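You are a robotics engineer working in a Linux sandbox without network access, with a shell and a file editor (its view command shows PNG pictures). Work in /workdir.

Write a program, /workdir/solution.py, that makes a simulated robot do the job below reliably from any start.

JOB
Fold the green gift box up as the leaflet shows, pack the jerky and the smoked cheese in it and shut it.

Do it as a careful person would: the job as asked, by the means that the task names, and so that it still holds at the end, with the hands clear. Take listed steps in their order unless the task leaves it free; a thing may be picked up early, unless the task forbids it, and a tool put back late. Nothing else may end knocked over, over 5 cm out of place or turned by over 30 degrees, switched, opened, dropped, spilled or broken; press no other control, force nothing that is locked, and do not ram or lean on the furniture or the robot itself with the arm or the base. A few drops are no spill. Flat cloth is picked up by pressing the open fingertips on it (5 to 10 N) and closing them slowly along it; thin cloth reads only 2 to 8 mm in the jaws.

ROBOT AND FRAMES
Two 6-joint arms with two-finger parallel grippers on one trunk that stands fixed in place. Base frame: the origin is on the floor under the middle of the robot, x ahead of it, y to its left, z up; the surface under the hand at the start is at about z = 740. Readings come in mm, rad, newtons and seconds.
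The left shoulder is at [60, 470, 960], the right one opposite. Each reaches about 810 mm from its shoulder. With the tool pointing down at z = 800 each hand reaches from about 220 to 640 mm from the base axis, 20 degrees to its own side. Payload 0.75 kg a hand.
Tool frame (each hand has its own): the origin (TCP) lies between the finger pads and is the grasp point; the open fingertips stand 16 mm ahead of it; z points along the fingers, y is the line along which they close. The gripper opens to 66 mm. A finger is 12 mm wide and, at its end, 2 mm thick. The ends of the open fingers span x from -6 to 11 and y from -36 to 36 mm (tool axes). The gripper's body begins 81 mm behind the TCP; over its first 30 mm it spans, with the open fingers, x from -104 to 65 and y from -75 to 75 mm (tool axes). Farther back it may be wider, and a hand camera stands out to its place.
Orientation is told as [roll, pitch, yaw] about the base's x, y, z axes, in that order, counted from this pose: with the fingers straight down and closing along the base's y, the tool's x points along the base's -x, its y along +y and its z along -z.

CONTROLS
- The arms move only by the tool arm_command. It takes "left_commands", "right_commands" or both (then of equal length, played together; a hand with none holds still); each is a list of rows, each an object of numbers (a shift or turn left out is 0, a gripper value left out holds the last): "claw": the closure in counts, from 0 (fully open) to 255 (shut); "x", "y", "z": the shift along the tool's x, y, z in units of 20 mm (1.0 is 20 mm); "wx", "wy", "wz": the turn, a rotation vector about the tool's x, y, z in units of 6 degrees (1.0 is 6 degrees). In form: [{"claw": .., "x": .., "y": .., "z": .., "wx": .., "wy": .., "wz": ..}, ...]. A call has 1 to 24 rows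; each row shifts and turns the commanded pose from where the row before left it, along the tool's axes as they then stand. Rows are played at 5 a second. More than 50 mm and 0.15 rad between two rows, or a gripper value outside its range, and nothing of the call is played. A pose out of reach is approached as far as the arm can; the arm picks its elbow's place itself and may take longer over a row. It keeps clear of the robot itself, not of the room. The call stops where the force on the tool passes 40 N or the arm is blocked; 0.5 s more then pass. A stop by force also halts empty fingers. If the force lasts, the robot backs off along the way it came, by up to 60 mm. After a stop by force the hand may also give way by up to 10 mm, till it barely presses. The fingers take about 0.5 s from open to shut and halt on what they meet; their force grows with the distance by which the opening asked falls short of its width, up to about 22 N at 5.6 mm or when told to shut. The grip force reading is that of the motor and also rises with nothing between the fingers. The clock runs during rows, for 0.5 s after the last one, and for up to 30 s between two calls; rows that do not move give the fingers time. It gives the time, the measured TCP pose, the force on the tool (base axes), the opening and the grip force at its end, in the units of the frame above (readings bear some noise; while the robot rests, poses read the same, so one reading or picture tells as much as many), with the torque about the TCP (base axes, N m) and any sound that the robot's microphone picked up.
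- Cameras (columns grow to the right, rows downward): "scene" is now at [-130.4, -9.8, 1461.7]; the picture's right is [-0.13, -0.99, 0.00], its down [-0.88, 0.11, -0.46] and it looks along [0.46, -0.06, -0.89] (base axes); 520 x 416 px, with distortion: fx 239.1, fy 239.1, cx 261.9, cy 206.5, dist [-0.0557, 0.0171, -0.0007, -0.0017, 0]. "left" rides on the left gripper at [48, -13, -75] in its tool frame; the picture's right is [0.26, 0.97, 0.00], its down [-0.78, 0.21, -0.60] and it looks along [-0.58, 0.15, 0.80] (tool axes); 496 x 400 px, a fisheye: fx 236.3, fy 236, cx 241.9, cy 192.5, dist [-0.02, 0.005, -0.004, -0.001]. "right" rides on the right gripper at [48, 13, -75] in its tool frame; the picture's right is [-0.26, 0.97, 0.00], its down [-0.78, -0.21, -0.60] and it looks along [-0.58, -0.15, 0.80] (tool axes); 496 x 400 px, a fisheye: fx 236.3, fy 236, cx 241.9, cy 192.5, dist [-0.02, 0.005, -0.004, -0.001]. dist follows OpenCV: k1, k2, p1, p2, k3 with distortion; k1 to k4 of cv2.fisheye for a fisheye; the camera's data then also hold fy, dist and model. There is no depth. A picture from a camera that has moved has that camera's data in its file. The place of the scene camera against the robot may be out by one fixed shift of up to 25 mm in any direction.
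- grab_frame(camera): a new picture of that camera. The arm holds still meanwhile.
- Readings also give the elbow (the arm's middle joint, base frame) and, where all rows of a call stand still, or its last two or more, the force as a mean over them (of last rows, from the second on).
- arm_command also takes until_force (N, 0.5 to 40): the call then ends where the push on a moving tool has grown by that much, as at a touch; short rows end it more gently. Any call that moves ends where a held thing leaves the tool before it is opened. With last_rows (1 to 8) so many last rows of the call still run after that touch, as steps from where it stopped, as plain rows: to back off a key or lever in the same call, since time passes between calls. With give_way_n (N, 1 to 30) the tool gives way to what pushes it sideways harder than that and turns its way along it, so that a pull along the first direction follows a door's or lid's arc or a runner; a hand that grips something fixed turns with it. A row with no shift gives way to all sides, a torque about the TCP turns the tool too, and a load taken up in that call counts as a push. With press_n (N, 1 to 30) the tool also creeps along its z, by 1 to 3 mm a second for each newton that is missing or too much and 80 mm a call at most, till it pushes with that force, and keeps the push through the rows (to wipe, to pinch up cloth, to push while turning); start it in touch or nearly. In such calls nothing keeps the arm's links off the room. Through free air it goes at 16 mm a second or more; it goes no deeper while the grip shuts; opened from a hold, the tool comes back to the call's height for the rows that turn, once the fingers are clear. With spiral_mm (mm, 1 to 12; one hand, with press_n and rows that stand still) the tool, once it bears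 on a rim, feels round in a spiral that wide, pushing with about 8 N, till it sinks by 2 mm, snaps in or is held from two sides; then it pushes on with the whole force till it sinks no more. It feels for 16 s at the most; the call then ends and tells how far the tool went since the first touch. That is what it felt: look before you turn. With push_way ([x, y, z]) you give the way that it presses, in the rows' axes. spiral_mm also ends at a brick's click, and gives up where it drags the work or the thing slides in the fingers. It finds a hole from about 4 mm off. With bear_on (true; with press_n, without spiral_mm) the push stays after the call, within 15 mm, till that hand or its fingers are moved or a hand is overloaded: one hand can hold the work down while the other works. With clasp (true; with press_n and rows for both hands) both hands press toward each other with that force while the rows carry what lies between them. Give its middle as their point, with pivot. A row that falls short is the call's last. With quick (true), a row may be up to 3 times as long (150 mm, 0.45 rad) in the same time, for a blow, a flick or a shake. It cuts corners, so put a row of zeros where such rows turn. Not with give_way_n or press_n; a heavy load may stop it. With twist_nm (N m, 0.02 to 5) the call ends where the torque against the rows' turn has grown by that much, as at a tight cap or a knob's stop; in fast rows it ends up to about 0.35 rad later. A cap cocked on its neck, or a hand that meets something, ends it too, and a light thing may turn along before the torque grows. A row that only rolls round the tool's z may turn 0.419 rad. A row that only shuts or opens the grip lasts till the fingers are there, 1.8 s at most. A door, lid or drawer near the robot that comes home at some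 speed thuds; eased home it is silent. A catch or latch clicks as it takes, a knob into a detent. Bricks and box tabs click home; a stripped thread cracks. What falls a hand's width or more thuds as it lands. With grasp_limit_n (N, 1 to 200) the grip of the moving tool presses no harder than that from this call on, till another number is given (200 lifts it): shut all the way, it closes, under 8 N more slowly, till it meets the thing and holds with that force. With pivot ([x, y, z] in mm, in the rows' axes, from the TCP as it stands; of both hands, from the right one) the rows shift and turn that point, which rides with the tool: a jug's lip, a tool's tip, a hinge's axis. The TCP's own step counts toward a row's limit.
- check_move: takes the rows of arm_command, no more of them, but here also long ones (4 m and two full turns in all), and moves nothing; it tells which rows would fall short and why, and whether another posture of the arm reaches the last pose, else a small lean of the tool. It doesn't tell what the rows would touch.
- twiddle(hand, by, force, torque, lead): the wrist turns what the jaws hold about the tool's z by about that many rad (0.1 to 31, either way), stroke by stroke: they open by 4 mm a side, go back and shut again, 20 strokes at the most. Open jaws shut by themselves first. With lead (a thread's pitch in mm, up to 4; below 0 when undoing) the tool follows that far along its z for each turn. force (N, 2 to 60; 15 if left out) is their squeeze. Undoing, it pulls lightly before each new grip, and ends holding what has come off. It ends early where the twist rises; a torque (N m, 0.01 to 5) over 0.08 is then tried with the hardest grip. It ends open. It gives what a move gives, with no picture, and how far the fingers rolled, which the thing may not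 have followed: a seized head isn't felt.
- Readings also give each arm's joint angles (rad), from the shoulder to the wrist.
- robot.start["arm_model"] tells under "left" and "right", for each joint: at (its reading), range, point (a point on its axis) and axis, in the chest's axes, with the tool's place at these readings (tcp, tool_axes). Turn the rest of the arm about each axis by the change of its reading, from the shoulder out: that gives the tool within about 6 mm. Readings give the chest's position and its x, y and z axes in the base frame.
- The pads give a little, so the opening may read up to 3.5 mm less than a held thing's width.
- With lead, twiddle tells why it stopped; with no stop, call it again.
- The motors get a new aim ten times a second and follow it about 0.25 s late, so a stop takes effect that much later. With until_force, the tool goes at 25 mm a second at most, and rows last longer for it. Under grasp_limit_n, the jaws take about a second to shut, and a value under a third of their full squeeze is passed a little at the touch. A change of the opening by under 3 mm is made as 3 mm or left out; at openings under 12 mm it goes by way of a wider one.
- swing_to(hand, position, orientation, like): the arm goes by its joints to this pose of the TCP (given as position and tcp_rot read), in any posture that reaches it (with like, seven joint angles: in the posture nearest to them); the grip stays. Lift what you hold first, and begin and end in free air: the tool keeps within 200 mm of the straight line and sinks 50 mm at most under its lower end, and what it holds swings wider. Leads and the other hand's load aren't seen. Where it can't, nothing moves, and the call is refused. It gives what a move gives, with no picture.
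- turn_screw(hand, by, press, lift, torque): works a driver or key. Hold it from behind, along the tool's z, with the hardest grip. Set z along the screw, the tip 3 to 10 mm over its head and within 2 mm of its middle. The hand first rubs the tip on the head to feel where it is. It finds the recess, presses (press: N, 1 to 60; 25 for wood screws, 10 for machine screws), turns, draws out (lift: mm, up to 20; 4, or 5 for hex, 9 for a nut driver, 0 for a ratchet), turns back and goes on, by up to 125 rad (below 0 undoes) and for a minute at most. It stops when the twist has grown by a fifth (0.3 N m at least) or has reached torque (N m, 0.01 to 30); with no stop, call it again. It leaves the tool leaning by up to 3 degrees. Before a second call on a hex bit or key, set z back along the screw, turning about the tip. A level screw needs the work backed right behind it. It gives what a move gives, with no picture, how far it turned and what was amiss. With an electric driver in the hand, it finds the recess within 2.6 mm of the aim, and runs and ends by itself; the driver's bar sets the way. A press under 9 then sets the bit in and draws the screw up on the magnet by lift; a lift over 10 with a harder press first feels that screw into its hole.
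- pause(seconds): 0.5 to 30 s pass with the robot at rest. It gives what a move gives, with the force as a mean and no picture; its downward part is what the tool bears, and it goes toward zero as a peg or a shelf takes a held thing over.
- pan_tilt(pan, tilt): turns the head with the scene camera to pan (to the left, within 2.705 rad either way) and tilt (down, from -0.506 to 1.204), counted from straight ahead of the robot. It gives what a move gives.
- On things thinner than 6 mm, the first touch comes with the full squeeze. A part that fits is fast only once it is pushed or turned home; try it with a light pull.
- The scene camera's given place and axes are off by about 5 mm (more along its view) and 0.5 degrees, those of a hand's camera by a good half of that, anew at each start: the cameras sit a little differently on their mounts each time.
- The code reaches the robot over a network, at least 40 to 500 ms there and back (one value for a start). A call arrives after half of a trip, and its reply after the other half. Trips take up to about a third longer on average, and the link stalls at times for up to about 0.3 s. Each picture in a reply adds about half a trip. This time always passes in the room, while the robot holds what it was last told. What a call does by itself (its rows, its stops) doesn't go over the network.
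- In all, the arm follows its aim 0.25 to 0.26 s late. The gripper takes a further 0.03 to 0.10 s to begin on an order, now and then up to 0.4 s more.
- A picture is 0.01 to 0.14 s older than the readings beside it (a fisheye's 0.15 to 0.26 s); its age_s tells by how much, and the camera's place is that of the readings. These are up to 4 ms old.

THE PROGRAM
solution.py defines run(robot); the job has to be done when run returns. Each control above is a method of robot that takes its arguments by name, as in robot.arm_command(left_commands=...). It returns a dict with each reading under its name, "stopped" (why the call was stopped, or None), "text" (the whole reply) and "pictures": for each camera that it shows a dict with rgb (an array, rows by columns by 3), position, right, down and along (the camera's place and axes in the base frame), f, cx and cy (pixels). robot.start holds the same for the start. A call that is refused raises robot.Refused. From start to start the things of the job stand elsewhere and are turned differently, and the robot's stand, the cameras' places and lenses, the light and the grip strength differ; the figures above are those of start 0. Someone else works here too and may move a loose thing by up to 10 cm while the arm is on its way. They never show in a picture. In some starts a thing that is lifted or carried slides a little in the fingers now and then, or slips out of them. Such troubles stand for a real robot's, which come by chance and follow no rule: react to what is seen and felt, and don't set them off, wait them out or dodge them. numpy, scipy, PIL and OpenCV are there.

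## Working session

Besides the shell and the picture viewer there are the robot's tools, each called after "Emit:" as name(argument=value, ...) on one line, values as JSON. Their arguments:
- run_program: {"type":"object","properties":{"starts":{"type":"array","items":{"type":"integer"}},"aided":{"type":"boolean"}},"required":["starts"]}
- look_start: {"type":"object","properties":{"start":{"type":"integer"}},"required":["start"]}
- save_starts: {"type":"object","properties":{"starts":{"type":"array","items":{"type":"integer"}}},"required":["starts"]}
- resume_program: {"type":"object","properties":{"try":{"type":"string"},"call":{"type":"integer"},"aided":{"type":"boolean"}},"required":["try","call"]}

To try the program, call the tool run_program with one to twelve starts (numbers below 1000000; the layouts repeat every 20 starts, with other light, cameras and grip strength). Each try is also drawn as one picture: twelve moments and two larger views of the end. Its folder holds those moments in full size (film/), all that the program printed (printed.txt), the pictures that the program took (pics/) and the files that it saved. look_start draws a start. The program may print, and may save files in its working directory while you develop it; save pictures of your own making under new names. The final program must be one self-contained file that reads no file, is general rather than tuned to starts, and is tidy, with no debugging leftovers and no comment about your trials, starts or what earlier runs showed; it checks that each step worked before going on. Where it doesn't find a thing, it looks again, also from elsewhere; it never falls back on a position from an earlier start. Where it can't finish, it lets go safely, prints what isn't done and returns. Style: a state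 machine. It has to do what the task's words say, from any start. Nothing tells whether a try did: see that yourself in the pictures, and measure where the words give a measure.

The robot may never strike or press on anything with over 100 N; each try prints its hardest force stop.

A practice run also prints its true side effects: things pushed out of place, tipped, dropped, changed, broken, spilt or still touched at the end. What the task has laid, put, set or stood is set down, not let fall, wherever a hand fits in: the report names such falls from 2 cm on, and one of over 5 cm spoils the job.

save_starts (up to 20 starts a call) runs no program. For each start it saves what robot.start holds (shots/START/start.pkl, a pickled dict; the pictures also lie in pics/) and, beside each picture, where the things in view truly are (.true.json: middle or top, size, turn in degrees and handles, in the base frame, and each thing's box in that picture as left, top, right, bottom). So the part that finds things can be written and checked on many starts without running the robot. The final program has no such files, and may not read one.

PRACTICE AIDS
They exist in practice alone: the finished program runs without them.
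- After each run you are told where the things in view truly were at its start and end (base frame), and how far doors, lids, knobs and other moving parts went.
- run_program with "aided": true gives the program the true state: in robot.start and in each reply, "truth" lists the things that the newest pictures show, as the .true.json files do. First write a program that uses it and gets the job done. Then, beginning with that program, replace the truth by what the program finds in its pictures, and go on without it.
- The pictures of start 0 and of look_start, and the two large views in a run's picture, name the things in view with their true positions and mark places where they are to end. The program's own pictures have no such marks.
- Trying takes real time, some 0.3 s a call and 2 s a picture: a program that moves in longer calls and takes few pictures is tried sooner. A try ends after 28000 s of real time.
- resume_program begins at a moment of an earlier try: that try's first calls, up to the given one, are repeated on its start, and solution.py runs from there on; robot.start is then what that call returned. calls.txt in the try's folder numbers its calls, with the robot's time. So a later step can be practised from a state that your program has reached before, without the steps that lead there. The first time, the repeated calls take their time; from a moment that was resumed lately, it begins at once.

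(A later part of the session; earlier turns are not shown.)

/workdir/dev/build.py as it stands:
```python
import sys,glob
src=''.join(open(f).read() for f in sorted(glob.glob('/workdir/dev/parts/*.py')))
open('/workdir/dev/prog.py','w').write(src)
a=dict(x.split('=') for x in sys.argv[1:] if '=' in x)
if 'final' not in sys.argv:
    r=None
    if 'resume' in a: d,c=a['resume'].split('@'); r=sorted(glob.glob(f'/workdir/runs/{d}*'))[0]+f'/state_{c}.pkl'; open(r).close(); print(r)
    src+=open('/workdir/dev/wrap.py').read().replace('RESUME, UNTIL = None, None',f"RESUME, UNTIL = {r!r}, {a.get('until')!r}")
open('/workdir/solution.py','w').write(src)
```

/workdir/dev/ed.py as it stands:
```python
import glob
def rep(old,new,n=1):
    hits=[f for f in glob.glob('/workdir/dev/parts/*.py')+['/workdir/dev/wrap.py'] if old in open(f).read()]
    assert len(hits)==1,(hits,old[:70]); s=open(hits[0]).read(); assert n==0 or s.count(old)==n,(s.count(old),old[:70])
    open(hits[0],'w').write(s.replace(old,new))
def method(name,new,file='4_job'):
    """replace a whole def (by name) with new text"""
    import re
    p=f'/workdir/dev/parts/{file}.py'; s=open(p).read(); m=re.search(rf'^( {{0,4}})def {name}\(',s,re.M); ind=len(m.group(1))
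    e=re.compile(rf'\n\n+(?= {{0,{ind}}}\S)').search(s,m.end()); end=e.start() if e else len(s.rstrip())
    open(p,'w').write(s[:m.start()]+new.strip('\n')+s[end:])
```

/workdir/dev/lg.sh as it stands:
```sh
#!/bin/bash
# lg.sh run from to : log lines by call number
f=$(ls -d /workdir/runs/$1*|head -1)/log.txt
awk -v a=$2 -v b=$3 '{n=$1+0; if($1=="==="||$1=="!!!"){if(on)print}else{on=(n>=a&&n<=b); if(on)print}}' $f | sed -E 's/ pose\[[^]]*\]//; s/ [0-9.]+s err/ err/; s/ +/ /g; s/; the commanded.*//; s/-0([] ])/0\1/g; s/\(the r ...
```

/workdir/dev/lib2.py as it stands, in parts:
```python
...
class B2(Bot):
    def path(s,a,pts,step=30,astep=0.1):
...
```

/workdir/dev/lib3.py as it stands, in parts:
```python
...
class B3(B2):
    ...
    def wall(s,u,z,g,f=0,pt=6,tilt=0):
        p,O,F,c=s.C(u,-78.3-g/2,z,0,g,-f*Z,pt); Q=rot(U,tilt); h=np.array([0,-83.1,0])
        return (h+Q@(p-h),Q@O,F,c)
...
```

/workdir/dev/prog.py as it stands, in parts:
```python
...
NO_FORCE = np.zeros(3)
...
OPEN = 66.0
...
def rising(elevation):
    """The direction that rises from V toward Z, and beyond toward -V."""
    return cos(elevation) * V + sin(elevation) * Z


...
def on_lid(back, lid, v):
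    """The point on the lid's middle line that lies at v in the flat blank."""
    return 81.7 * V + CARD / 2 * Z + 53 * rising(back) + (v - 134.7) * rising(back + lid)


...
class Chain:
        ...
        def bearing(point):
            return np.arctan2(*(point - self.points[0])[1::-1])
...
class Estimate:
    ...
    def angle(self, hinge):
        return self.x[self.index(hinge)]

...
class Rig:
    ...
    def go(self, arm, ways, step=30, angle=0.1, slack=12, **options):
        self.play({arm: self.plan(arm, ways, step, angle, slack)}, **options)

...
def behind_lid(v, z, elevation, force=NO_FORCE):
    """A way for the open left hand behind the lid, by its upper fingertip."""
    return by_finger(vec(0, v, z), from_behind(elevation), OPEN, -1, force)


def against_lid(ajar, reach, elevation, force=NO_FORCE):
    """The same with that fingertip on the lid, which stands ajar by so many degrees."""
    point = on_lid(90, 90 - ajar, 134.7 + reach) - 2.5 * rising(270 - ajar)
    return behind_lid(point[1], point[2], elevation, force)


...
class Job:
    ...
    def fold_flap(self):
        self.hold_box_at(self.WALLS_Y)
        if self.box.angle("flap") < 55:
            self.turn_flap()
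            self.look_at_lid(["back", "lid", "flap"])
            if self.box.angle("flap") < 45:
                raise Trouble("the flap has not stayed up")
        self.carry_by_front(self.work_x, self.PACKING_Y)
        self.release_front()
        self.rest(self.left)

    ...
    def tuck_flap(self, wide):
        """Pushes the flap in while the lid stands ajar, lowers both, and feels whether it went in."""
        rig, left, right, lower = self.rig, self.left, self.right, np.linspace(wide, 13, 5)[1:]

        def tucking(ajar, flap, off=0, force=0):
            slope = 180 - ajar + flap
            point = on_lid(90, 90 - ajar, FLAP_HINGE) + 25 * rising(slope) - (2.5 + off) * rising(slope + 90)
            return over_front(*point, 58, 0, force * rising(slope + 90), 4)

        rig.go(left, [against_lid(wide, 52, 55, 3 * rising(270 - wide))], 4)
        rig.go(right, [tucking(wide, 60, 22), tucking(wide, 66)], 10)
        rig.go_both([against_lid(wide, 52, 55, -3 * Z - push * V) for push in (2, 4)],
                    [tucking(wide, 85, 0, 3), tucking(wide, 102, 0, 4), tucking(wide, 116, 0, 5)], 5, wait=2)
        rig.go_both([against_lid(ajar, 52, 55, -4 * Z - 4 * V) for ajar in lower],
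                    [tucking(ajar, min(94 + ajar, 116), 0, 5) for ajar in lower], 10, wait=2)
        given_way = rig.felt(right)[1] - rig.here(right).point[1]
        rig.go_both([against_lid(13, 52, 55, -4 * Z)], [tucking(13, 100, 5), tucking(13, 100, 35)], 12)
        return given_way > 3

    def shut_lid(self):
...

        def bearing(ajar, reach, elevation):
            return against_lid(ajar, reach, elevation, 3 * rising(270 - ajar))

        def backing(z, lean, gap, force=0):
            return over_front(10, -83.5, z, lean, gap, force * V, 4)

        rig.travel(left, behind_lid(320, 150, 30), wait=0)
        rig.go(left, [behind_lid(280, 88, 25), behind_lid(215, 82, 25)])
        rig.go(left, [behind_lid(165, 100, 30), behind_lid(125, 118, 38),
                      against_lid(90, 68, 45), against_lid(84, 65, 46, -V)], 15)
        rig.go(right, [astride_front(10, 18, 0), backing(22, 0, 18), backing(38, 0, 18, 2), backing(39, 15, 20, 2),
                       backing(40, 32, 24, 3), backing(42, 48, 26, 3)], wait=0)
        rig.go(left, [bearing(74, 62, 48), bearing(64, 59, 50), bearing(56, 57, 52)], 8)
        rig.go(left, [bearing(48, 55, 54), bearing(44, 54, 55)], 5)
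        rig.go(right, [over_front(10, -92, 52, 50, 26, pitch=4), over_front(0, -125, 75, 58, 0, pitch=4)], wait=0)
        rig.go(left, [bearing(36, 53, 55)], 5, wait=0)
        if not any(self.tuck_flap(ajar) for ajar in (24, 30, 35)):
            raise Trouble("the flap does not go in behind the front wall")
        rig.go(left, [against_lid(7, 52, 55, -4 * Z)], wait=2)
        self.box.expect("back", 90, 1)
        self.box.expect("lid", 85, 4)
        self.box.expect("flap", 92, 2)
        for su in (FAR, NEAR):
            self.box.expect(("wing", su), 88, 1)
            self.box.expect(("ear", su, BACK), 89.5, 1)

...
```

```bash
cd /workdir; dev/lg.sh 060_start28 564 730 140 | grep -v "look:\|rest:\|draw_back\|let_go\|PACK\|clamp_front\|release_front" | sed -E 's/ F\[[^]]*\]//g; s/ RBe=[^ ]*//' | head -100
```

```text
564 press_lid:1784 r[-1 -102 118] e[-1 -2 -2] o0 box[-7 -3 1 -1 0]
565 press_lid:1785 r[-3 -60 67] e[-3 0 -3] o0 box[-7 -3 1 -1 0]
566 press_lid:1786 l[-61 425 278] e[-1 0 -2] o66 box[-7 -3 1 -1 0]
568 press_lid:1790 r[-6 -63 56] e[-6 -3 -8] o0 box[-7 -3 1 -1 0]
569 press_lid:1795 r[-5 -63 56] e[-5 -3 -8] o0 box[-7 -3 1 -1 0]
570 press_lid:1795 r[-1 -60 115] e[-1 0 1] o0 box[-7 -3 1 -1 0]
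573 LOOK right True n275 s0.98 err[7.1 3.6 0.9] B=51~1/49? Lid=53~1/54 Fl=-3~5/3
=== shut_lid () call 573 t=1135
576 LOOK left True n59 s0.98 err[ 7.3 -10.9 -0.2] B=51~3/49? Lid=46~3/54 Fl=5~3/3
=== fold_flap () call 580 t=1150
583 LOOK left True n62 s1.00 err[ 8.3 -5.7 0.3] T=86~1/83 I=94~1/98 B=52~2/49 Lid=46~2/54?
585 carry_by_front:1100 r[6 -76 17] e[-4 2 -1] o8 box[-10 -1 2 1 0]
586 carry_by_front:1102 r[12 -81 17] e[2 -2 -1] o8 box[-3 -5 1 0 0]
589 LOOK left True n60 s0.88 err[ 5.8 -5.3 -1.1] T=86~1/83 I=94~1/98 B=52~2/49 Lid=46~2/53?
591 turn_flap:1511 l[1 79 275] e[1 3 -2] o50 box[-8 0 1 0 0]
592 turn_flap:1512 l[-1 94 209] e[-1 2 1] o50 box[-8 0 1 0 0]
593 turn_flap:1513 l[-1 94 209] e[-1 2 1] o2 box[-8 0 1 0 0] Lid=51
594 turn_flap:1516 l[-1 275 106] e[-1 0 0] o2 box[-7 0 1 -1 0] Lid=30 Fl=-4
595 turn_flap:1516 l[0 288 81] e[0 2 0] o2 box[-7 -1 1 -1 0]
596 turn_flap:1518 l[0 268 77] e[0 -3 0] o2 box[-7 -1 1 -1 0] Lid=23 Fl=94
597 turn_flap:1518 l[0 263 73] e[0 -4 -1] o2 box[-7 -1 1 -1 0] B=0 Fl=116
599 turn_flap:1521 l[0 258 117] e[0 -1 -2] o2 box[-8 -1 1 0 0] Lid=26 Fl=63
600 turn_flap:1523 l[0 258 117] e[0 0 -1] o24 box[-8 -1 1 0 0] Lid=31
601 turn_flap:1524 l[0 251 167] e[0 0 -1] o24 box[-7 -1 1 -1 0] Fl=54
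604 LOOK left False n29 s0.28 err[7.8 0.7 0.9] T=86~1/83 I=94~1/98 B=33~8/11 Lid=46~8/32? Fl=68~8/54
605 LOOK scene True n204 s0.86 err[10.5 5.2 0.6] T=86~1/83 I=94~1/98? B=8~3/11 Lid=36~3/32 Fl=53~2/54
606 carry_by_front:1100 r[5 -83 17] e[-3 0 1] o8 box[-10 -7 2 0 0]
607 carry_by_front:1102 r[5 -79 17] e[-3 4 1] o8 box[-11 -3 1 0 0]
=== pack ('smoked cheese',) call 610 t=1208
613 LOOK right True n223 s0.96 err[7.8 3.3 0.7] T=86~1/81 I=94~1/98 B=8~1/11 Lid=37~2/32
=== pack ('jerky',) call 613 t=1213
616 LOOK right True n219 s0.93 err[7.8 3.1 0.6] T=86~1/81 I=94~1/98 B=8~1/11 Lid=37~1/32
=== shut_lid () call 616 t=1218
619 LOOK left True n217 s0.79 err[11. 1.3 -0.1] T=86~1/81 I=94~1/98 B=10~1/11 Lid=32~2/32 Fl=40~1/54
=== fold_flap () call 623 t=1236
626 LOOK left True n215 s0.85 err[11.6 -1.4 -0.1] T=86~1/82 I=94~1/99 B=10~1/11 Fl=40~1/54
628 carry_by_front:1100 r[7 -77 17] e[-3 2 -1] o8 box[-14 -2 2 0 0]
629 carry_by_front:1102 r[13 -80 18] e[3 -2 0] o8 box[-6 -4 2 0 0]
632 LOOK left True n221 s0.78 err[ 9.8 2.6 -0.8] T=86~1/82 I=94~1/99 B=10~1/10 Fl=40~0/54
634 turn_flap:1511 l[-1 259 197] e[-1 0 0] o50 box[-10 -2 1 1 0]
635 turn_flap:1512 l[1 249 128] e[1 0 0] o50 box[-10 -2 1 1 0]
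636 turn_flap:1513 l[1 248 127] e[1 0 -1] o2 box[-10 -2 1 1 0] B=5 Lid=39 Fl=39
637 turn_flap:1516 l[0 280 88] e[0 0 1] o2 box[-10 -2 1 0 0] Lid=23 Fl=31
638 turn_flap:1518 l[0 263 81] e[0 -3 0] o2 box[-10 -2 1 1 0] B=2 Fl=105
639 turn_flap:1518 l[0 263 75] e[0 -4 0] o2 box[-10 -2 1 1 0] Fl=115
641 turn_flap:1521 l[1 257 118] e[1 -2 0] o2 box[-10 -2 1 1 0] B=11 Fl=62
642 turn_flap:1523 l[1 256 118] e[1 -2 0] o24 box[-10 -2 1 1 0] Lid=30
643 turn_flap:1524 l[0 251 167] e[0 0 -1] o24 box[-10 -2 1 1 0] B=14 Fl=47
646 LOOK left True n255 s0.88 err[11.8 0.1 -0.6] T=86~1/82 I=94~1/99 B=15~1/13 Lid=27~2/31 Fl=39~1/50
!!! TROUBLE the flap has not stayed up
=== fold_flap () call 654 t=1292
657 LOOK left True n259 s0.87 err[11.1 -0.7 0.2] T=86~1/80 I=94~1/100 B=14~1/13 Lid=28~1/31 Fl=39~1/50
662 turn_flap:1511 l[-1 260 199] e[-1 0 -1] o50 box[-11 -2 1 0 0]
663 turn_flap:1512 l[1 249 130] e[1 0 -1] o50 box[-11 -2 1 0 0]
664 turn_flap:1513 l[0 248 129] e[0 -1 -1] o2 box[-11 -2 1 0 0] B=9 Lid=34 Fl=39
665 turn_flap:1516 l[-1 280 88] e[-1 -1 1] o2 box[-11 -2 1 0 0] B=6 Lid=21 Fl=31
666 turn_flap:1518 l[-1 263 82] e[-1 -3 0] o2 box[-11 -1 1 1 0] B=3 Fl=105
667 turn_flap:1518 l[-2 263 75] e[-2 -3 0] o2 box[-11 -1 1 1 0] Fl=115
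669 turn_flap:1521 l[-1 256 119] e[-1 -2 1] o2 box[-11 -1 2 1 0] B=14 Fl=62
670 turn_flap:1523 l[-1 255 119] e[-1 -3 1] o24 box[-11 -1 1 1 0] Lid=29
671 turn_flap:1524 l[0 251 167] e[0 0 -1] o24 box[-11 -1 1 1 0] Fl=52
674 LOOK left True n265 s0.92 err[11.7 -1. -0.7] T=86~1/80 I=94~1/101 B=15~1/13 Lid=26~2/29 Fl=41~1/52
!!! TROUBLE the flap has not stayed up
=== fold_flap () call 682 t=1345
685 LOOK left True n232 s0.81 err[11. 0.1 -0. ] T=86~1/78 I=94~1/101 B=14~1/13 Lid=27~1/30 Fl=41~1/52
690 turn_flap:1511 l[0 262 197] e[0 1 -1] o50 box[-11 -1 1 0 0]
691 turn_flap:1512 l[1 251 128] e[1 0 0] o50 box[-11 -1 1 0 0]
692 turn_flap:1513 l[0 251 127] e[0 0 -1] o2 box[-11 -1 1 0 0] B=9 Lid=33 Fl=40
693 turn_flap:1516 l[0 280 87] e[0 0 0] o2 box[-11 -1 1 0 0] B=4 Lid=23 Fl=32
694 turn_flap:1518 l[-1 264 81] e[-1 -2 -1] o2 box[-12 0 1 0 0] Fl=105
695 turn_flap:1518 l[-1 263 75] e[-1 -3 -1] o2 box[-12 0 1 0 0] B=0 Fl=115
697 turn_flap:1521 l[1 257 116] e[1 -1 -2] o2 box[-11 0 1 0 0] B=10 Lid=27 Fl=62
698 turn_flap:1523 l[1 257 116] e[1 -2 -2] o24 box[-11 0 1 0 0]
699 turn_flap:1524 l[0 250 167] e[0 -1 -1] o24 box[-11 0 1 0 0]
702 LOOK left True n229 s0.91 err[11.2 -0.3 0.2] T=86~1/78 I=94~1/102 B=9~1/10 Lid=29~2/29 Fl=59~2/61
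703 carry_by_front:1100 r[7 -76 16] e[-2 2 0] o8 box[-11 0 1 0 0]
704 carry_by_front:1102 r[9 -75 16] e[0 3 0] o8 box[-10 1 1 0 0]
=== pack ('smoked cheese',) call 707 t=1396
710 LOOK right True n216 s0.91 err[8. 4.2 0.4] T=86~1/78 I=94~1/102 B=9~1/10
=== pack ('jerky',) call 710 t=1401
713 LOOK right True n224 s0.95 err[7.4 3.9 0.4] T=86~1/78 I=94~1/102 B=9~1/10
=== shut_lid () call 713 t=1405
716 LOOK left True n240 s0.85 err[11.8 0.6 -0.2] T=86~1/78 I=94~1/102 B=11~1/10 Lid=26~2/29 Fl=47~1/61
721 shut_lid:1761 l[1 337 122] e[1 0 0] o66 box[-12 -3 1 0 0]
722 shut_lid:1762 l[0 228 52] e[0 -1 0] o66 box[-12 -3 1 0 0] Lid=36
723 shut_lid:1763 l[0 102 101] e[0 1 4] o66 box[-12 -3 1 0 0] B=47 Lid=69
724 shut_lid:1765 r[6 -75 48] e[-4 -1 -4] o26 box[-12 -5 1 -1 0]
725 shut_lid:1767 l[24 91 102] e[24 14 19] o66 box[6 -15 1 -5 0]
726 shut_lid:1768 l[30 90 102] e[30 18 28] o66 box[10 -18 1 -7 0] stopped in row 3 (left hand): the force on the tool passed its l
!!! TROUBLE the move was stopped: stopped in row 3 (left hand): the force on the tool passed its limit at 40 N 
```

```bash
cd /workdir; python3 - <<'EOF'
import sys; sys.path.insert(0,'dev')
from ed import *
method('against_lid','''
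def against_lid(ajar, force=NO_FORCE):
    """The same with that fingertip on the lid, which stands ajar by so many degrees, and the lower one behind the wall."""
    point = on_lid(90, 90 - ajar, 134.7 + np.interp(ajar, [28, 44, 90], [52, 54, 68])) - 2.5 * rising(270 - ajar)
    return behind_lid(point[1], point[2], min(55, np.degrees(np.arcsin((90 - point[1]) / OPEN))), force)
''')
rep('''        rig.go(left, [against_lid(wide, 52, 55, 3 * rising(270 - wide))], 4)''','''        rig.go(left, [against_lid(wide, 3 * rising(270 - wide))], 4)''')
rep("against_lid(wide, 52, 55, -3","against_lid(wide, -3")
rep("against_lid(ajar, 52, 55, -4","against_lid(ajar, -4")
rep("against_lid(13, 52, 55, -4","against_lid(13, -4")
rep("against_lid(7, 52, 55, -4","against_lid(7, -4")
rep('''        def bearing(ajar, reach, elevation):
            return against_lid(ajar, reach, elevation, 3 * rising(270 - ajar))
''','''        def bearing(*angles):
            return [against_lid(ajar, 3 * rising(270 - ajar)) for ajar in angles]
''')
rep('''        rig.go(left, [behind_lid(165, 100, 30), behind_lid(125, 118, 38),
                      against_lid(90, 68, 45), against_lid(84, 65, 46, -V)], 15)''','''        rig.go(left, [behind_lid(165, 100, 22), behind_lid(125, 112, 15), against_lid(84, -V)], 15)''')
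rep("[bearing(74, 62, 48), bearing(64, 59, 50), bearing(56, 57, 52)], 8","bearing(74, 64, 56), 8")
rep("[bearing(48, 55, 54), bearing(44, 54, 55)], 5","bearing(48, 44), 5")
rep("[bearing(36, 53, 55)], 5","bearing(36), 5")
rep('''        if self.box.angle("flap") < 45:
            return ("fold_flap",)''','''        if self.box.angle("flap") < 30:
            return ("fold_flap",)''')
EOF
python3 dev/build.py; for a in "3 504" "8 640"; do (python3 dev/dry2.py $a | grep  "shut_lid\|tuck\|The box\|Not" > "/tmp/d_${a// /_}") & done; wait; cat /tmp/d_3_504 /tmp/d_8_640; python3 dev/build.py resume=060_start28@713
```

```text
The box is folded, packed and shut.
The box is folded, packed and shut.
/workdir/runs/060_start28/state_713.pkl
```

```bash
cd /workdir && ls runs | tail -5 && wc -l dev/parts/*.py solution.py && tail -60 solution.py
```

```text
056_start39
057_start39
058_start39
059_start39
060_start28
   223 dev/parts/1_base.py
   359 dev/parts/2_vision.py
   258 dev/parts/3_motion.py
   974 dev/parts/4_job.py
  1922 solution.py
  3736 total
Rig.call = call
_picture = Rig.picture
def picture(self, camera):
    got = {}
    v0 = Estimate.view
    def view(s, cam, pic, q=None): got.update(cam=cam, pic=pic, q=q); return v0(s, cam, pic, q)
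    Estimate.view = view
    try: v = _picture(self, camera)
    finally: Estimate.view = v0
    v.got = got; dump(v, ()); return v
def dump(v, unsure, x=None, P=None):
    e = D['rig'].estimate
    pickle.dump(dict(v.got, x=e.x.copy(), P=e.spread.copy(), unsure=unsure, T=dict(D['T']), seen=D['seen'], where=where(), chains={h: c.__dict__ for h, c in e.chains.items()}, mounts=e.mounts), open(f"look_{D['n']:03d}.pkl", 'wb'))
Rig.picture = picture
_observe = Estimate.observe
def observe(self, view, unsure=(), anywhere=False):
    dump(view, unsure); t0 = time.process_time(); ok = _observe(self, view, unsure, anywhere); dt = time.process_time() - t0
    f = self.fit(view, self.x, self.spread, self.x, 0.05); b = tbox()
    t = f"{D['n']:3d} LOOK {view.camera} {ok} n{f.matched} s{f.share:.2f} {dt:.1f}s pose{self.pose}" + (f' err{self.pose - b}' if b is not None else '')
    for h in HINGES:
        v = tang(h)
        if h in unsure or (v is not None and abs(v - self.angle(h)) > 3): t += f' {SN[h]}={self.angle(h):.0f}~{self.doubt(h):.0f}' + (f'/{v:.0f}' + ('' if 'green gift box ' + TN[h] in D['seen'] else '?') if v is not None else '')
    LOG(t); return ok
Estimate.observe = observe
_find = Estimate.find_pack
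def find_pack(self, view, name, low, high):
    s, p = _find(self, view, name, low, high); t = D['T'].get(name)
    LOG(f"{D['n']:3d} PACK {view.camera} {name} {s:.2f} {p}", (f"err{p[:2] - t['centre'][:2]} {(p[2] - t['yaw'] + 90) % 180 - 90:.0f}" if t and p is not None else '')); return s, p
Estimate.find_pack = find_pack
def save(job, state):
    e = job.box
    d = dict(state=state, D={k: v for k, v in D.items() if k != 'rig'}, job={k: v for k, v in job.__dict__.items() if k not in ('rig', 'box', 'left', 'right')},
             est={k: v for k, v in e.__dict__.items() if k != 'chains'}, chains={h: c.__dict__ for h, c in e.chains.items()},
             rig={k: v for k, v in job.rig.__dict__.items() if k not in ('robot', 'estimate', 'arms', 'last_view', 'last_moved')},
             arms=[{k: v for k, v in a.__dict__.items() if k not in ('estimate', 'chain')} for a in job.rig.arms])
    pickle.dump(d, open(f"state_{D['n']}.pkl", 'wb'))
def load(robot, path):
    d = pickle.load(open(path, 'rb'))
    def make(c, dd, **kw): o = c.__new__(c); o.__dict__.update(dd, **kw); return o
    e = make(Estimate, d['est'], chains={h: make(Chain, c) for h, c in d['chains'].items()})
    arms = [make(Arm, a, estimate=e, chain=e.chains[a['name']]) for a in d['arms']]
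    rig = make(Rig, d['rig'], robot=robot, estimate=e, arms=arms, last_view=None, last_moved=None); D.update(d['D'], rig=rig)
    return make(Job, d['job'], rig=rig, box=e, left=arms[0], right=arms[1]), d['state']
class Enough(BaseException): pass
def wrap(name):
    f = getattr(Job, name)
    def g(self, *a):
        save(self, (name, *a)); LOG(f"=== {name} {a} call {D['n']} t={D['clock']:.0f}")
        if UNTIL == name: raise Enough
        try: return f(self, *a)
        except Trouble as t: LOG('!!! TROUBLE', t); print('@', D['n'], end=' '); raise
    setattr(Job, name, g)
for _n in {s[0] for s in Job.STATES}: wrap(_n)
def run(robot):
    try:
        if RESUME: job, state = load(robot, RESUME); job.run(state)
        else: Job(robot).run()
    except Enough: print('enough')
    except Exception: print(traceback.format_exc()[-700:]); LOG(traceback.format_exc())
    LOG('=== END', D['n'], D['clock'], ' '.join(f'{SN[h]}={tang(h):.0f}' for h in HINGES if tang(h) is not None))
```

```bash
cd /workdir && sed -n 1,420p dev/parts/4_job.py
```

```text
# ---------------------------------------------------------------- the job

def facing(azimuth, lean_azimuth=0, lean=0):
    """Tool axes whose camera looks down toward an azimuth, the wrist then leaning as told."""
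    return turn(heading(lean_azimuth + 90), lean) @ tool(-Z, heading(azimuth + 90))


def over_front(u, v, z, lean, gap, force=NO_FORCE, pitch=0, finger=-1):
    """A way for the right hand, leaning back from the front wall, by its outer or inner fingertip."""
    axes = leaning(-90, lean, V)
    return by_finger(vec(u, v, z), turn(axes[:, 1], -pitch) @ axes, gap, finger, force)


def astride_front(u, z, gap, down=0, pitch=6, tilt=0):
    """A way astride the finished front wall, which may tip the box about the wall's foot."""
    way, tipped, foot = over_front(u, -78.3 - gap / 2, z, 0, gap, -down * Z, pitch), turn(U, tilt), -83.1 * V
    return way._replace(point=foot + tipped @ (way.point - foot), axes=tipped @ way.axes)


def behind_lid(v, z, elevation, force=NO_FORCE):
    """A way for the open left hand behind the lid, by its upper fingertip."""
    return by_finger(vec(0, v, z), from_behind(elevation), OPEN, -1, force)


def against_lid(ajar, force=NO_FORCE):
    """The same with that fingertip on the lid, which stands ajar by so many degrees, and the lower one behind the wall."""
    point = on_lid(90, 90 - ajar, 134.7 + np.interp(ajar, [28, 44, 90], [52, 54, 68])) - 2.5 * rising(270 - ajar)
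    return behind_lid(point[1], point[2], min(55, np.degrees(np.arcsin((90 - point[1]) / OPEN))), force)


def footprint(pack, place, margin_along=0, margin_across=0):
    """Points that cover a pack lying at x, y, yaw."""
    along = np.linspace(-1, 1, 15)[:, None, None] * (pack.length / 2 + margin_along) * heading(place[2])
    across = np.linspace(-1, 1, 9)[None, :, None] * (pack.width / 2 + margin_across) * heading(place[2] + 90)
    return (vec(*place[:2], 0) + along + across).reshape(-1, 3)


class Job:
    """The state machine. A state is a method and its arguments.

    A state that ends leads on to the next one of STATES, or back to the one that it returns. One
    that raises Trouble is tried again after the hands have let go. Each has TRIES tries.
    """

    STATES = [
        ("find_blank",), ("calibrate", "right"), ("calibrate", "left"), ("lay_out",), ("make_room",),
        ("loosen_inner_wall",), ("raise_side", FAR), ("raise_side", NEAR),
        ("fold_ears", FAR), ("fold_ears", NEAR),
        ("crease_front",), ("roll_front",), ("latch_front",),
        ("raise_back",), ("fold_wing", NEAR), ("fold_wing", FAR), ("fold_flap",),
        ("pack", "smoked cheese"), ("pack", "jerky"), ("shut_lid",), ("press_lid",),
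    ]
    TRIES = 6
    SIDES_Y, WALLS_Y, PACKING_Y = 170, 35, -5
    LEANS = [(0, 0), (0, 10), (15, 0), (30, 0)]
    RESTS = {"left": Way(vec(290, 420, 220), facing(-20), gap=OPEN),
             "right": Way(vec(310, -320, 200), facing(50), gap=OPEN)}

    def __init__(self, robot):
        self.rig = Rig(robot)
        self.box = self.rig.estimate
        self.left, self.right = self.rig.arms
        self.leaflet = None
        self.done = set()

    def run(self, state=STATES[0]):
        setbacks = Counter()
        while state and setbacks[state] < self.TRIES:
            try:
                detour = getattr(self, state[0])(*state[1:])
            except Trouble as trouble:
                print(f"{state[0]}: {trouble}")
                self.let_go()
                detour = state
            if detour:
                setbacks[state] += 1
                state = detour
            else:
                self.done.add(state)
                state = (self.STATES + [None])[self.STATES.index(state) + 1]
        if state:
            self.let_go()
            print("Not done:", ", ".join(" ".join(map(str, s)) for s in self.STATES[self.STATES.index(state):]))
        else:
            print("The box is folded, packed and shut.")

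    # ---- what all states use

    def let_go(self):
        """Frees the hand that moved last, then the one that held for it, and takes both out of the way."""
        rig = self.rig
        for arm in sorted(rig.arms, key=lambda arm: arm is not rig.last_moved):
            for step in (self.draw_back, rig.take_up, self.rest):
                try:
                    step(arm)
                except Trouble as trouble:
                    print(f"letting go: {trouble}")

    def draw_back(self, arm):
        """Lifts a shut and empty hand; any other opens and draws back along its fingers."""
        rig, here = self.rig, self.rig.here(arm)
        if arm.opening < 1:
            rig.lift(arm, 40)
            return
        arm.pressing, gap = False, min(OPEN, max(arm.opening + 12, 24))
        rig.open(arm, gap)
        if here.point[2] < 200:
            rig.go(arm, [shifted(here, -60 * here.axes[:, 2])._replace(gap=min(OPEN, gap + 20))], 20, slack=np.inf)

    def rest(self, arm):
        """Takes a hand up and to its own side, out of the scene camera's way."""
        self.rig.use(vec(0, 0, 0))
        way, here = self.RESTS[arm.name], self.rig.here(arm)
        if here.point[2] < 110:
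            self.rig.lift(arm, 110 - here.point[2])
        self.rig.travel(arm, way, wait=0)
        self.rig.use(self.box.pose)

    def look(self, arm, way=None, unsure=(), needed=True):
        """Finds the box with a hand's camera, from a way if one is given, else with the scene camera."""
        rig = self.rig
        if way is not None:
            rig.travel(arm, way)
        rig.pause(0.5)
        found = self.box.observe(rig.picture(arm.name), unsure)
        if needed and not found and not self.box.observe(rig.picture("scene"), unsure):
            raise Trouble("the box is not to be seen")
        rig.use(self.box.pose)
        return found

    def approach(self, arm, way, unsure=()):
        """Looks from a way near the box, and anew as long as the box turns out to have moved."""
        for _ in range(3):
            before = self.box.pose
            self.box.expect_pose(before)
            self.look(arm, way, unsure)
            if np.linalg.norm((self.box.pose - before) * [1, 1, 2]) < 20:
                return
        raise Trouble("the box does not lie still")

    def overlook(self, unsure=()):
        """Looks down on the whole box with the left hand."""
        self.approach(self.left, Way(vec(-50, 90, 150), facing(-55), gap=OPEN), unsure)

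    def is_at(self, x, y):
        return bool(np.all(np.abs(self.box.pose - [x, y, 0]) < [7, 12, 4]))

    @property
    def work_x(self):
        """How far from the robot the box is worked on, with room for the hands before the leaflet."""
        return np.clip(self.leaflet - 172, 330, 368)

    @property
    def front_x(self):
        """The same for the front wall, at which both arms are nearly stretched."""
        return min(self.work_x, 340)

    # ---- finding things and learning the arms' errors

    def find_blank(self):
        rig = self.rig
        for arm in rig.arms:
            rig.take_up(arm)
            self.rest(arm)
        self.box.expect_pose(vec(380, 100, 0))
        if not self.box.observe(rig.picture("scene"), anywhere=True):
            rig.use(vec(0, 0, 0))
            rig.travel(self.left, Way(vec(290, 180, 300), facing(-30)))
            rig.pause(0.5)
            if not self.box.observe(rig.picture("left"), anywhere=True):
                raise Trouble("the blank is not to be seen")

    def calibrate(self, hand):
        """Looks at the flat blank from many sides with one hand."""
        rig, arm = self.rig, self.left if hand == "left" else self.right
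        if arm is self.left:
            middle = max(self.box.pose[1] + 90, 120)
            views = [(290, 150, 220, facing(-50)), (280, 0, 140, facing(10)), (330, -70, 130, facing(80)),
                     (300, 150, 120, facing(0, 90, 50)), (330, 130, 120, facing(-90, 90, -10)),
                     (360, 140, 120, facing(-170, 90, 40)), (370, 0, 130, facing(-170))]
        else:
            middle = min(self.box.pose[1] - 130, -60)
            views = [(300, -80, 220, facing(60)), (290, 40, 130, facing(10)), (330, 130, 130, facing(-60, -100, 20)),
                     (290, 0, 100, facing(0, -90, 45)), (330, -20, 110, facing(90, -90, 10)),
                     (370, 20, 110, facing(160, -90, 35)), (370, 20, 130, facing(140))]
        seen = 0
        for x, y, z, axes in views:
            rig.use(vec(0, middle, 0))
            seen += self.look(arm, Way(vec(x, y, z), axes), needed=False)
        if seen < 4:
            raise Trouble(f"the {hand} camera saw too little of the blank")
        self.rest(arm)

    def set_finger_on_blank(self, arm):
        """Presses the left fingertips on the flat lid or the right ones on the flat front wall."""
        rig = self.rig
        v, axes = (200, tool(-Z, U)) if arm is self.left else (-110, leaning(-110, 28, -U))
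        rig.use(self.box.pose)
        u = np.clip(350 - rig.to_base(Way(v * V, axes))[0][0], -55, 55)
        self.look(arm, Way(vec(u, v, 90), rig.rotation.T @ axes, gap=OPEN))
        height = CARD + max(6 * axes[2, 0], -11 * axes[2, 0])
        way = Way(vec(u, v, height), rig.rotation.T @ axes, gap=0)
        rig.go(arm, [shifted(way, 50 * Z)], wait=0)
        rig.press(arm, way, 10)
        self.box.touched(arm.name, arm.q, TABLE + height)

    def find_leaflet(self):
        """The x of the foot of the leaflet that stands behind the box."""
        view, xs = self.rig.picture("scene"), np.arange(420.0, 700, 3)
        paper = self.box.from_above(view, view.white, xs, np.arange(0.0, 400, 8), 0) > 0.6
        paper = cv2.erode(paper.astype(np.uint8), np.ones((5, 1)), anchor=(0, 0))
        feet = np.where(paper.any(0), xs[paper.argmax(0)], xs[-1])
        return np.percentile(feet, 12)

    # ---- moving the box

    def drag_blank(self, x, y):
        """Slides the blank over the table with a fingertip of each hand."""
        rig, force = self.rig, 10
        for arm in rig.arms:
            self.set_finger_on_blank(arm)
        start, goal = self.box.pose, vec(x, y, 0)
        count = int(np.linalg.norm((goal - start) * [1, 1, 3.5]) / 12) + 1
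        paths = []
        for arm in rig.arms:
            rig.use(start)
            spot, (last, axes), path = rig.felt(arm), arm.tip(arm.aim), []
            for t in np.arange(1, count + 1) / count:
                rig.use(start + (goal - start) * t)
                point = rig.to_base(Way(spot, axes))[0]
                path.append(Way(point - TABLE * Z, axes, force * (0.45 * unit((point - last) * [1, 1, 0] + 1e-9) - Z)))
                last, arm.pressing = point, False
            paths.append(path + [path[-1]._replace(force=-force * Z), path[-1]._replace(force=NO_FORCE)])
        rig.use(vec(0, 0, 0))
        self.box.expect_pose(goal)
        rig.go_both(*paths, wait=0)
        rig.go_both(*([shifted(rig.here(arm), 110 * Z)] for arm in rig.arms), wait=0)
        self.rest(self.right)

    def carry_by_side(self, x, y):
        """Shifts the half folded box with the left hand, by its near side."""
        rig, left = self.rig, self.left
        way = Way(vec(-SIDE_HINGE, 30, 28), tool(-Z, -U))
        rig.travel(left, shifted(way, 55 * Z)._replace(gap=50), wait=0)
        rig.go(left, [way])
        if rig.grip(left, 15) < 1:
            raise Trouble("the side is not between the fingers")
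        rig.go(left, [shifted(way, 3 * Z)], wait=0)
        self.box.expect_pose(vec(x, y, 0))
        rig.use(self.box.pose)
        rig.go(left, [shifted(way, 3 * Z), way], 15)
        rig.open(left, 50)
        rig.lift(left, 55)

    def carry_by_front(self, x, y):
        """Shifts the box by its front wall, which the right hand holds."""
        rig = self.rig
        way = rig.here(self.right)
        self.box.expect_pose(vec(x, y, 0))
        rig.go(self.right, [way], wait=0)
        rig.use(self.box.pose)
        rig.go(self.right, [way], 15)

    def bring_to(self, x, y, unsure=()):
        """Looks at the open box and shifts it until it lies square at x, y."""
        for _ in range(3):
            self.overlook(unsure)
            if self.is_at(x, y):
                return
            if ("raise_side", NEAR) in self.done:
                self.carry_by_side(x, y)
            else:
                self.drag_blank(x, y)
        raise Trouble("the box does not stay where it is put")

    def side_station(self, su):
        """The far side is folded well before the leaflet, the near one well off the robot's base."""
        return (np.clip(self.leaflet - 185, 310, 385) if su == FAR else 389), self.SIDES_Y

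    def lay_out(self):
        self.leaflet = self.find_leaflet()
        self.drag_blank(*self.side_station(FAR))
        self.overlook()
        self.look(self.left, Way(vec(0, -167, 90), tool(-Z, V)), needed=False)
        self.look(self.left, Way(vec(100, 50, 90), tool(-Z, U)), needed=False)
        self.rest(self.left)
        self.look(self.right, Way(vec(-40, -250, 100), leaning(-90, 40, V), gap=OPEN), needed=False)
        self.rest(self.right)
        self.box.observe(self.rig.picture("scene"))
        self.box.end_calibration()

    # ---- the sides and their ears

    def lever_up(self, hinge, outward, length, jaws, start, top, inset=7):
        """Bends a flat panel up: one fingertip presses inside its hinge, the other tips its edge."""
        rig, left, force = self.rig, self.left, 18

        def opened(roll, gap=OPEN, down=0):
            axes = tool(sin(roll) * outward - cos(roll) * Z, jaws * (cos(roll) * outward + sin(roll) * Z))
            return by_finger(hinge - inset * outward + CARD * Z, axes, gap, -jaws, -down * Z)

        def squeezing(roll, down):
            return opened(roll, np.interp(roll, rolls, gaps), down)._replace(gap=0)

        angles = np.arange(start, 110.0)
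        along, up = length * cos(angles) + inset, length * sin(angles) - CARD / 2
        depth = along[0] * sin(2) + up[0] * cos(2)
        gaps = np.sqrt(along ** 2 + up ** 2 - depth ** 2)
        rolls = np.degrees(np.arctan2(up, along) - np.arctan2(depth, gaps))
        rig.press(left, opened(-2), force)
        rig.go(left, [squeezing(-2, force)], 1.5, wait=2, grasp_limit_n=10)
        if not 45 < left.opening < 64:
            raise Trouble("the fingers have not caught the card's edge")
        rig.go(left, [squeezing(roll, force - max(roll, 0) / 12) for roll in np.linspace(-2, top, top // 4 + 2)[1:]], wait=3)
        rig.go(left, [squeezing(top, 5), opened(top, down=2)], wait=0)
        left.pressing = False
        rig.go(left, [shifted(opened(roll), min(8, 4 + 4 * i) * Z)
                      for i, roll in enumerate(np.linspace(top, -2, top // 6 + 2))], angle=0.14, wait=0)

    def loosen_inner_wall(self):
        """Bends the inner wall up a little, so that a finger can get under it later."""
        self.bring_to(*self.side_station(FAR))
        hinge = INNER_HINGE * V
        self.approach(self.left, Way(hinge + [0, -26, 90], tool(-Z, V), gap=OPEN))
        self.lever_up(hinge, -V, INNER_HEIGHT, -1, 0, 30, inset=8)
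        self.lever_up(hinge, -V, INNER_HEIGHT, -1, 7, 42, inset=8)
        self.rig.lift(self.left, 80)
        self.box.expect("inner", 16)

    def sweep_side(self, su, start, top):
        """Pushes a side over with the outer fingertip, so far that it springs back to upright."""
        rig, left, outward = self.rig, self.left, su * U
        hinge, axes = su * SIDE_HINGE * U + 50 * V, tool(-Z, outward)

        def pushing(angle, share=1):
            normal, force = cos(angle) * Z - sin(angle) * outward, np.interp(angle, [start, start + 10, 90, 132, 150], [1, 3, 3, 5, 9])
            if angle <= 90:
                point = (SIDE_HEIGHT * cos(angle) + 1.5) * outward + max(3, SIDE_HEIGHT * sin(angle) - 13) * Z
                return by_finger(hinge + point, axes, OPEN, 1, -share * force * outward)
            point = (SIDE_HEIGHT - 13) * (cos(angle) * outward + sin(angle) * Z) + 1.5 * (Z - normal)
            return by_finger(hinge + point, axes, OPEN, 1, share * force * normal)

        rig.go(left, [pushing(a) for a in np.linspace(start, 90, 8)], 10, wait=0)
        rig.go(left, [pushing(a) for a in (100, 112, 124, 135, 142, 147, top)], 10, wait=2)
        rig.pause(3)
        clear = by_finger(hinge + 16 * outward + (SIDE_HEIGHT + 15) * Z, axes, OPEN, 1)
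        rig.go(left, [pushing(a, 0) for a in (130, 110, 90)] + [clear], 15, wait=0)

    def raise_side(self, su):
        rig, left, side, outward = self.rig, self.left, ("side", su), su * U
        hinge, axes = su * SIDE_HINGE * U + 50 * V, tool(-Z, outward)
        hold, above = Way(vec(0, -65, CARD), leaning(-105, 40, V), gap=0), Way(hinge - 10 * outward + 95 * Z, axes, gap=OPEN)
        self.bring_to(*self.side_station(su))
        rig.travel(left, above, wait=0)
        rig.travel(self.right, shifted(hold, 67 * Z), wait=0)
        rig.press(self.right, hold, 20)
        self.approach(left, above, [side])
        for top in (152, 156, 160):
            angle = self.box.angle(side)
            if angle > 85:
                break
            self.box.expect(side, angle, 20)
            if angle < 15:
                rig.go(left, [shifted(above, 35 * outward - 40 * Z)], wait=0)
                if angle < 7:
                    self.lever_up(hinge, outward, SIDE_HEIGHT, 1, 0, 24)
                self.lever_up(hinge, outward, SIDE_HEIGHT, 1, max(angle, 11), 36)
                angle = 20
            else:
                beside = hinge + (SIDE_HEIGHT * cos(angle) + 10) * outward
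                rig.go(left, [by_finger(beside + z * Z, axes, OPEN, 1)
                              for z in (70, max(5, SIDE_HEIGHT * sin(angle) - 14))], 15)
            self.sweep_side(su, min(angle + 5, 80), top)
            self.box.expect(side, 88)
            for sv in (FRONT, BACK):
                self.box.expect(("ear", su, sv), -20, 10)
            self.look(left, shifted(above, -20 * outward), [side])
        rig.lift(self.right, 60)
        rig.travel(self.right, shifted(hold, vec(0, -160, 80)), wait=0)
        if self.box.angle(side) < 83:
            raise Trouble(f"a side stands at only {self.box.angle(side):.0f} degrees")

    def fold_ear(self, su, sv):
        """Turns an ear in; a back one so far that the back wall can later rise past it."""
        rig, left, ear = self.rig, self.left, ("ear", su, sv)
        top, radius, height = (152, 34, 32) if sv == FRONT else (165, 42, 37)

        def holding(angle, up=0, gap=None):
            along = cos(angle) * sv * V - sin(angle) * su * U
            return Way(vec(su * SIDE_HINGE, sv * EAR_HINGE, height + up) + radius * along,
                       tool(-Z, np.cross(su * along, Z)), gap=gap)

        start = self.box.angle(ear) if self.box.angle(ear) > 25 else -22
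        rig.travel(left, holding(start, 45, 52), wait=0)
        rig.go(left, [holding(start)])
        if rig.grip(left, 15) < 1:
            raise Trouble("an ear is not between the fingers")
        rig.go(left, [holding(a) for a in np.linspace(start, top, int((top - start) / 8) + 2)[1:]], angle=0.142)
        rig.pause(3)
        held = left.opening > 1
        rig.go(left, [holding(a) for a in np.linspace(top, 90, 11)[1:]], angle=0.142, wait=0)
        rig.open(left, 30)
        rig.lift(left, 45)
        self.box.expect(ear, top / 2 + 9 if held else 40, 3 if held else 20)
        if not held:
            raise Trouble("an ear slipped out of the fingers")

    def fold_ears(self, su):
        rig, ears = self.rig, [("ear", su, sv) for sv in (FRONT, BACK)]
        x = max(self.work_x, 349) if su == NEAR else self.work_x
        self.bring_to(x, self.SIDES_Y, unsure=ears)
        hold = Way(vec(max(-su * 65, 290 - x), -178, CARD), leaning(-85, 29, heading(-su * 42)), gap=0)
        rig.travel(self.right, shifted(hold, 50 * Z), wait=0)
        rig.press(self.right, hold, 18)
        for ear in ears:
            if self.box.angle(ear) < 78:
                self.fold_ear(*ear[1:])
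        self.box.expect("inner", 7)
        rig.lift(self.right, 50)
        rig.go(self.right, [shifted(rig.here(self.right), vec(su * 40, -90, 40))], wait=0)
```

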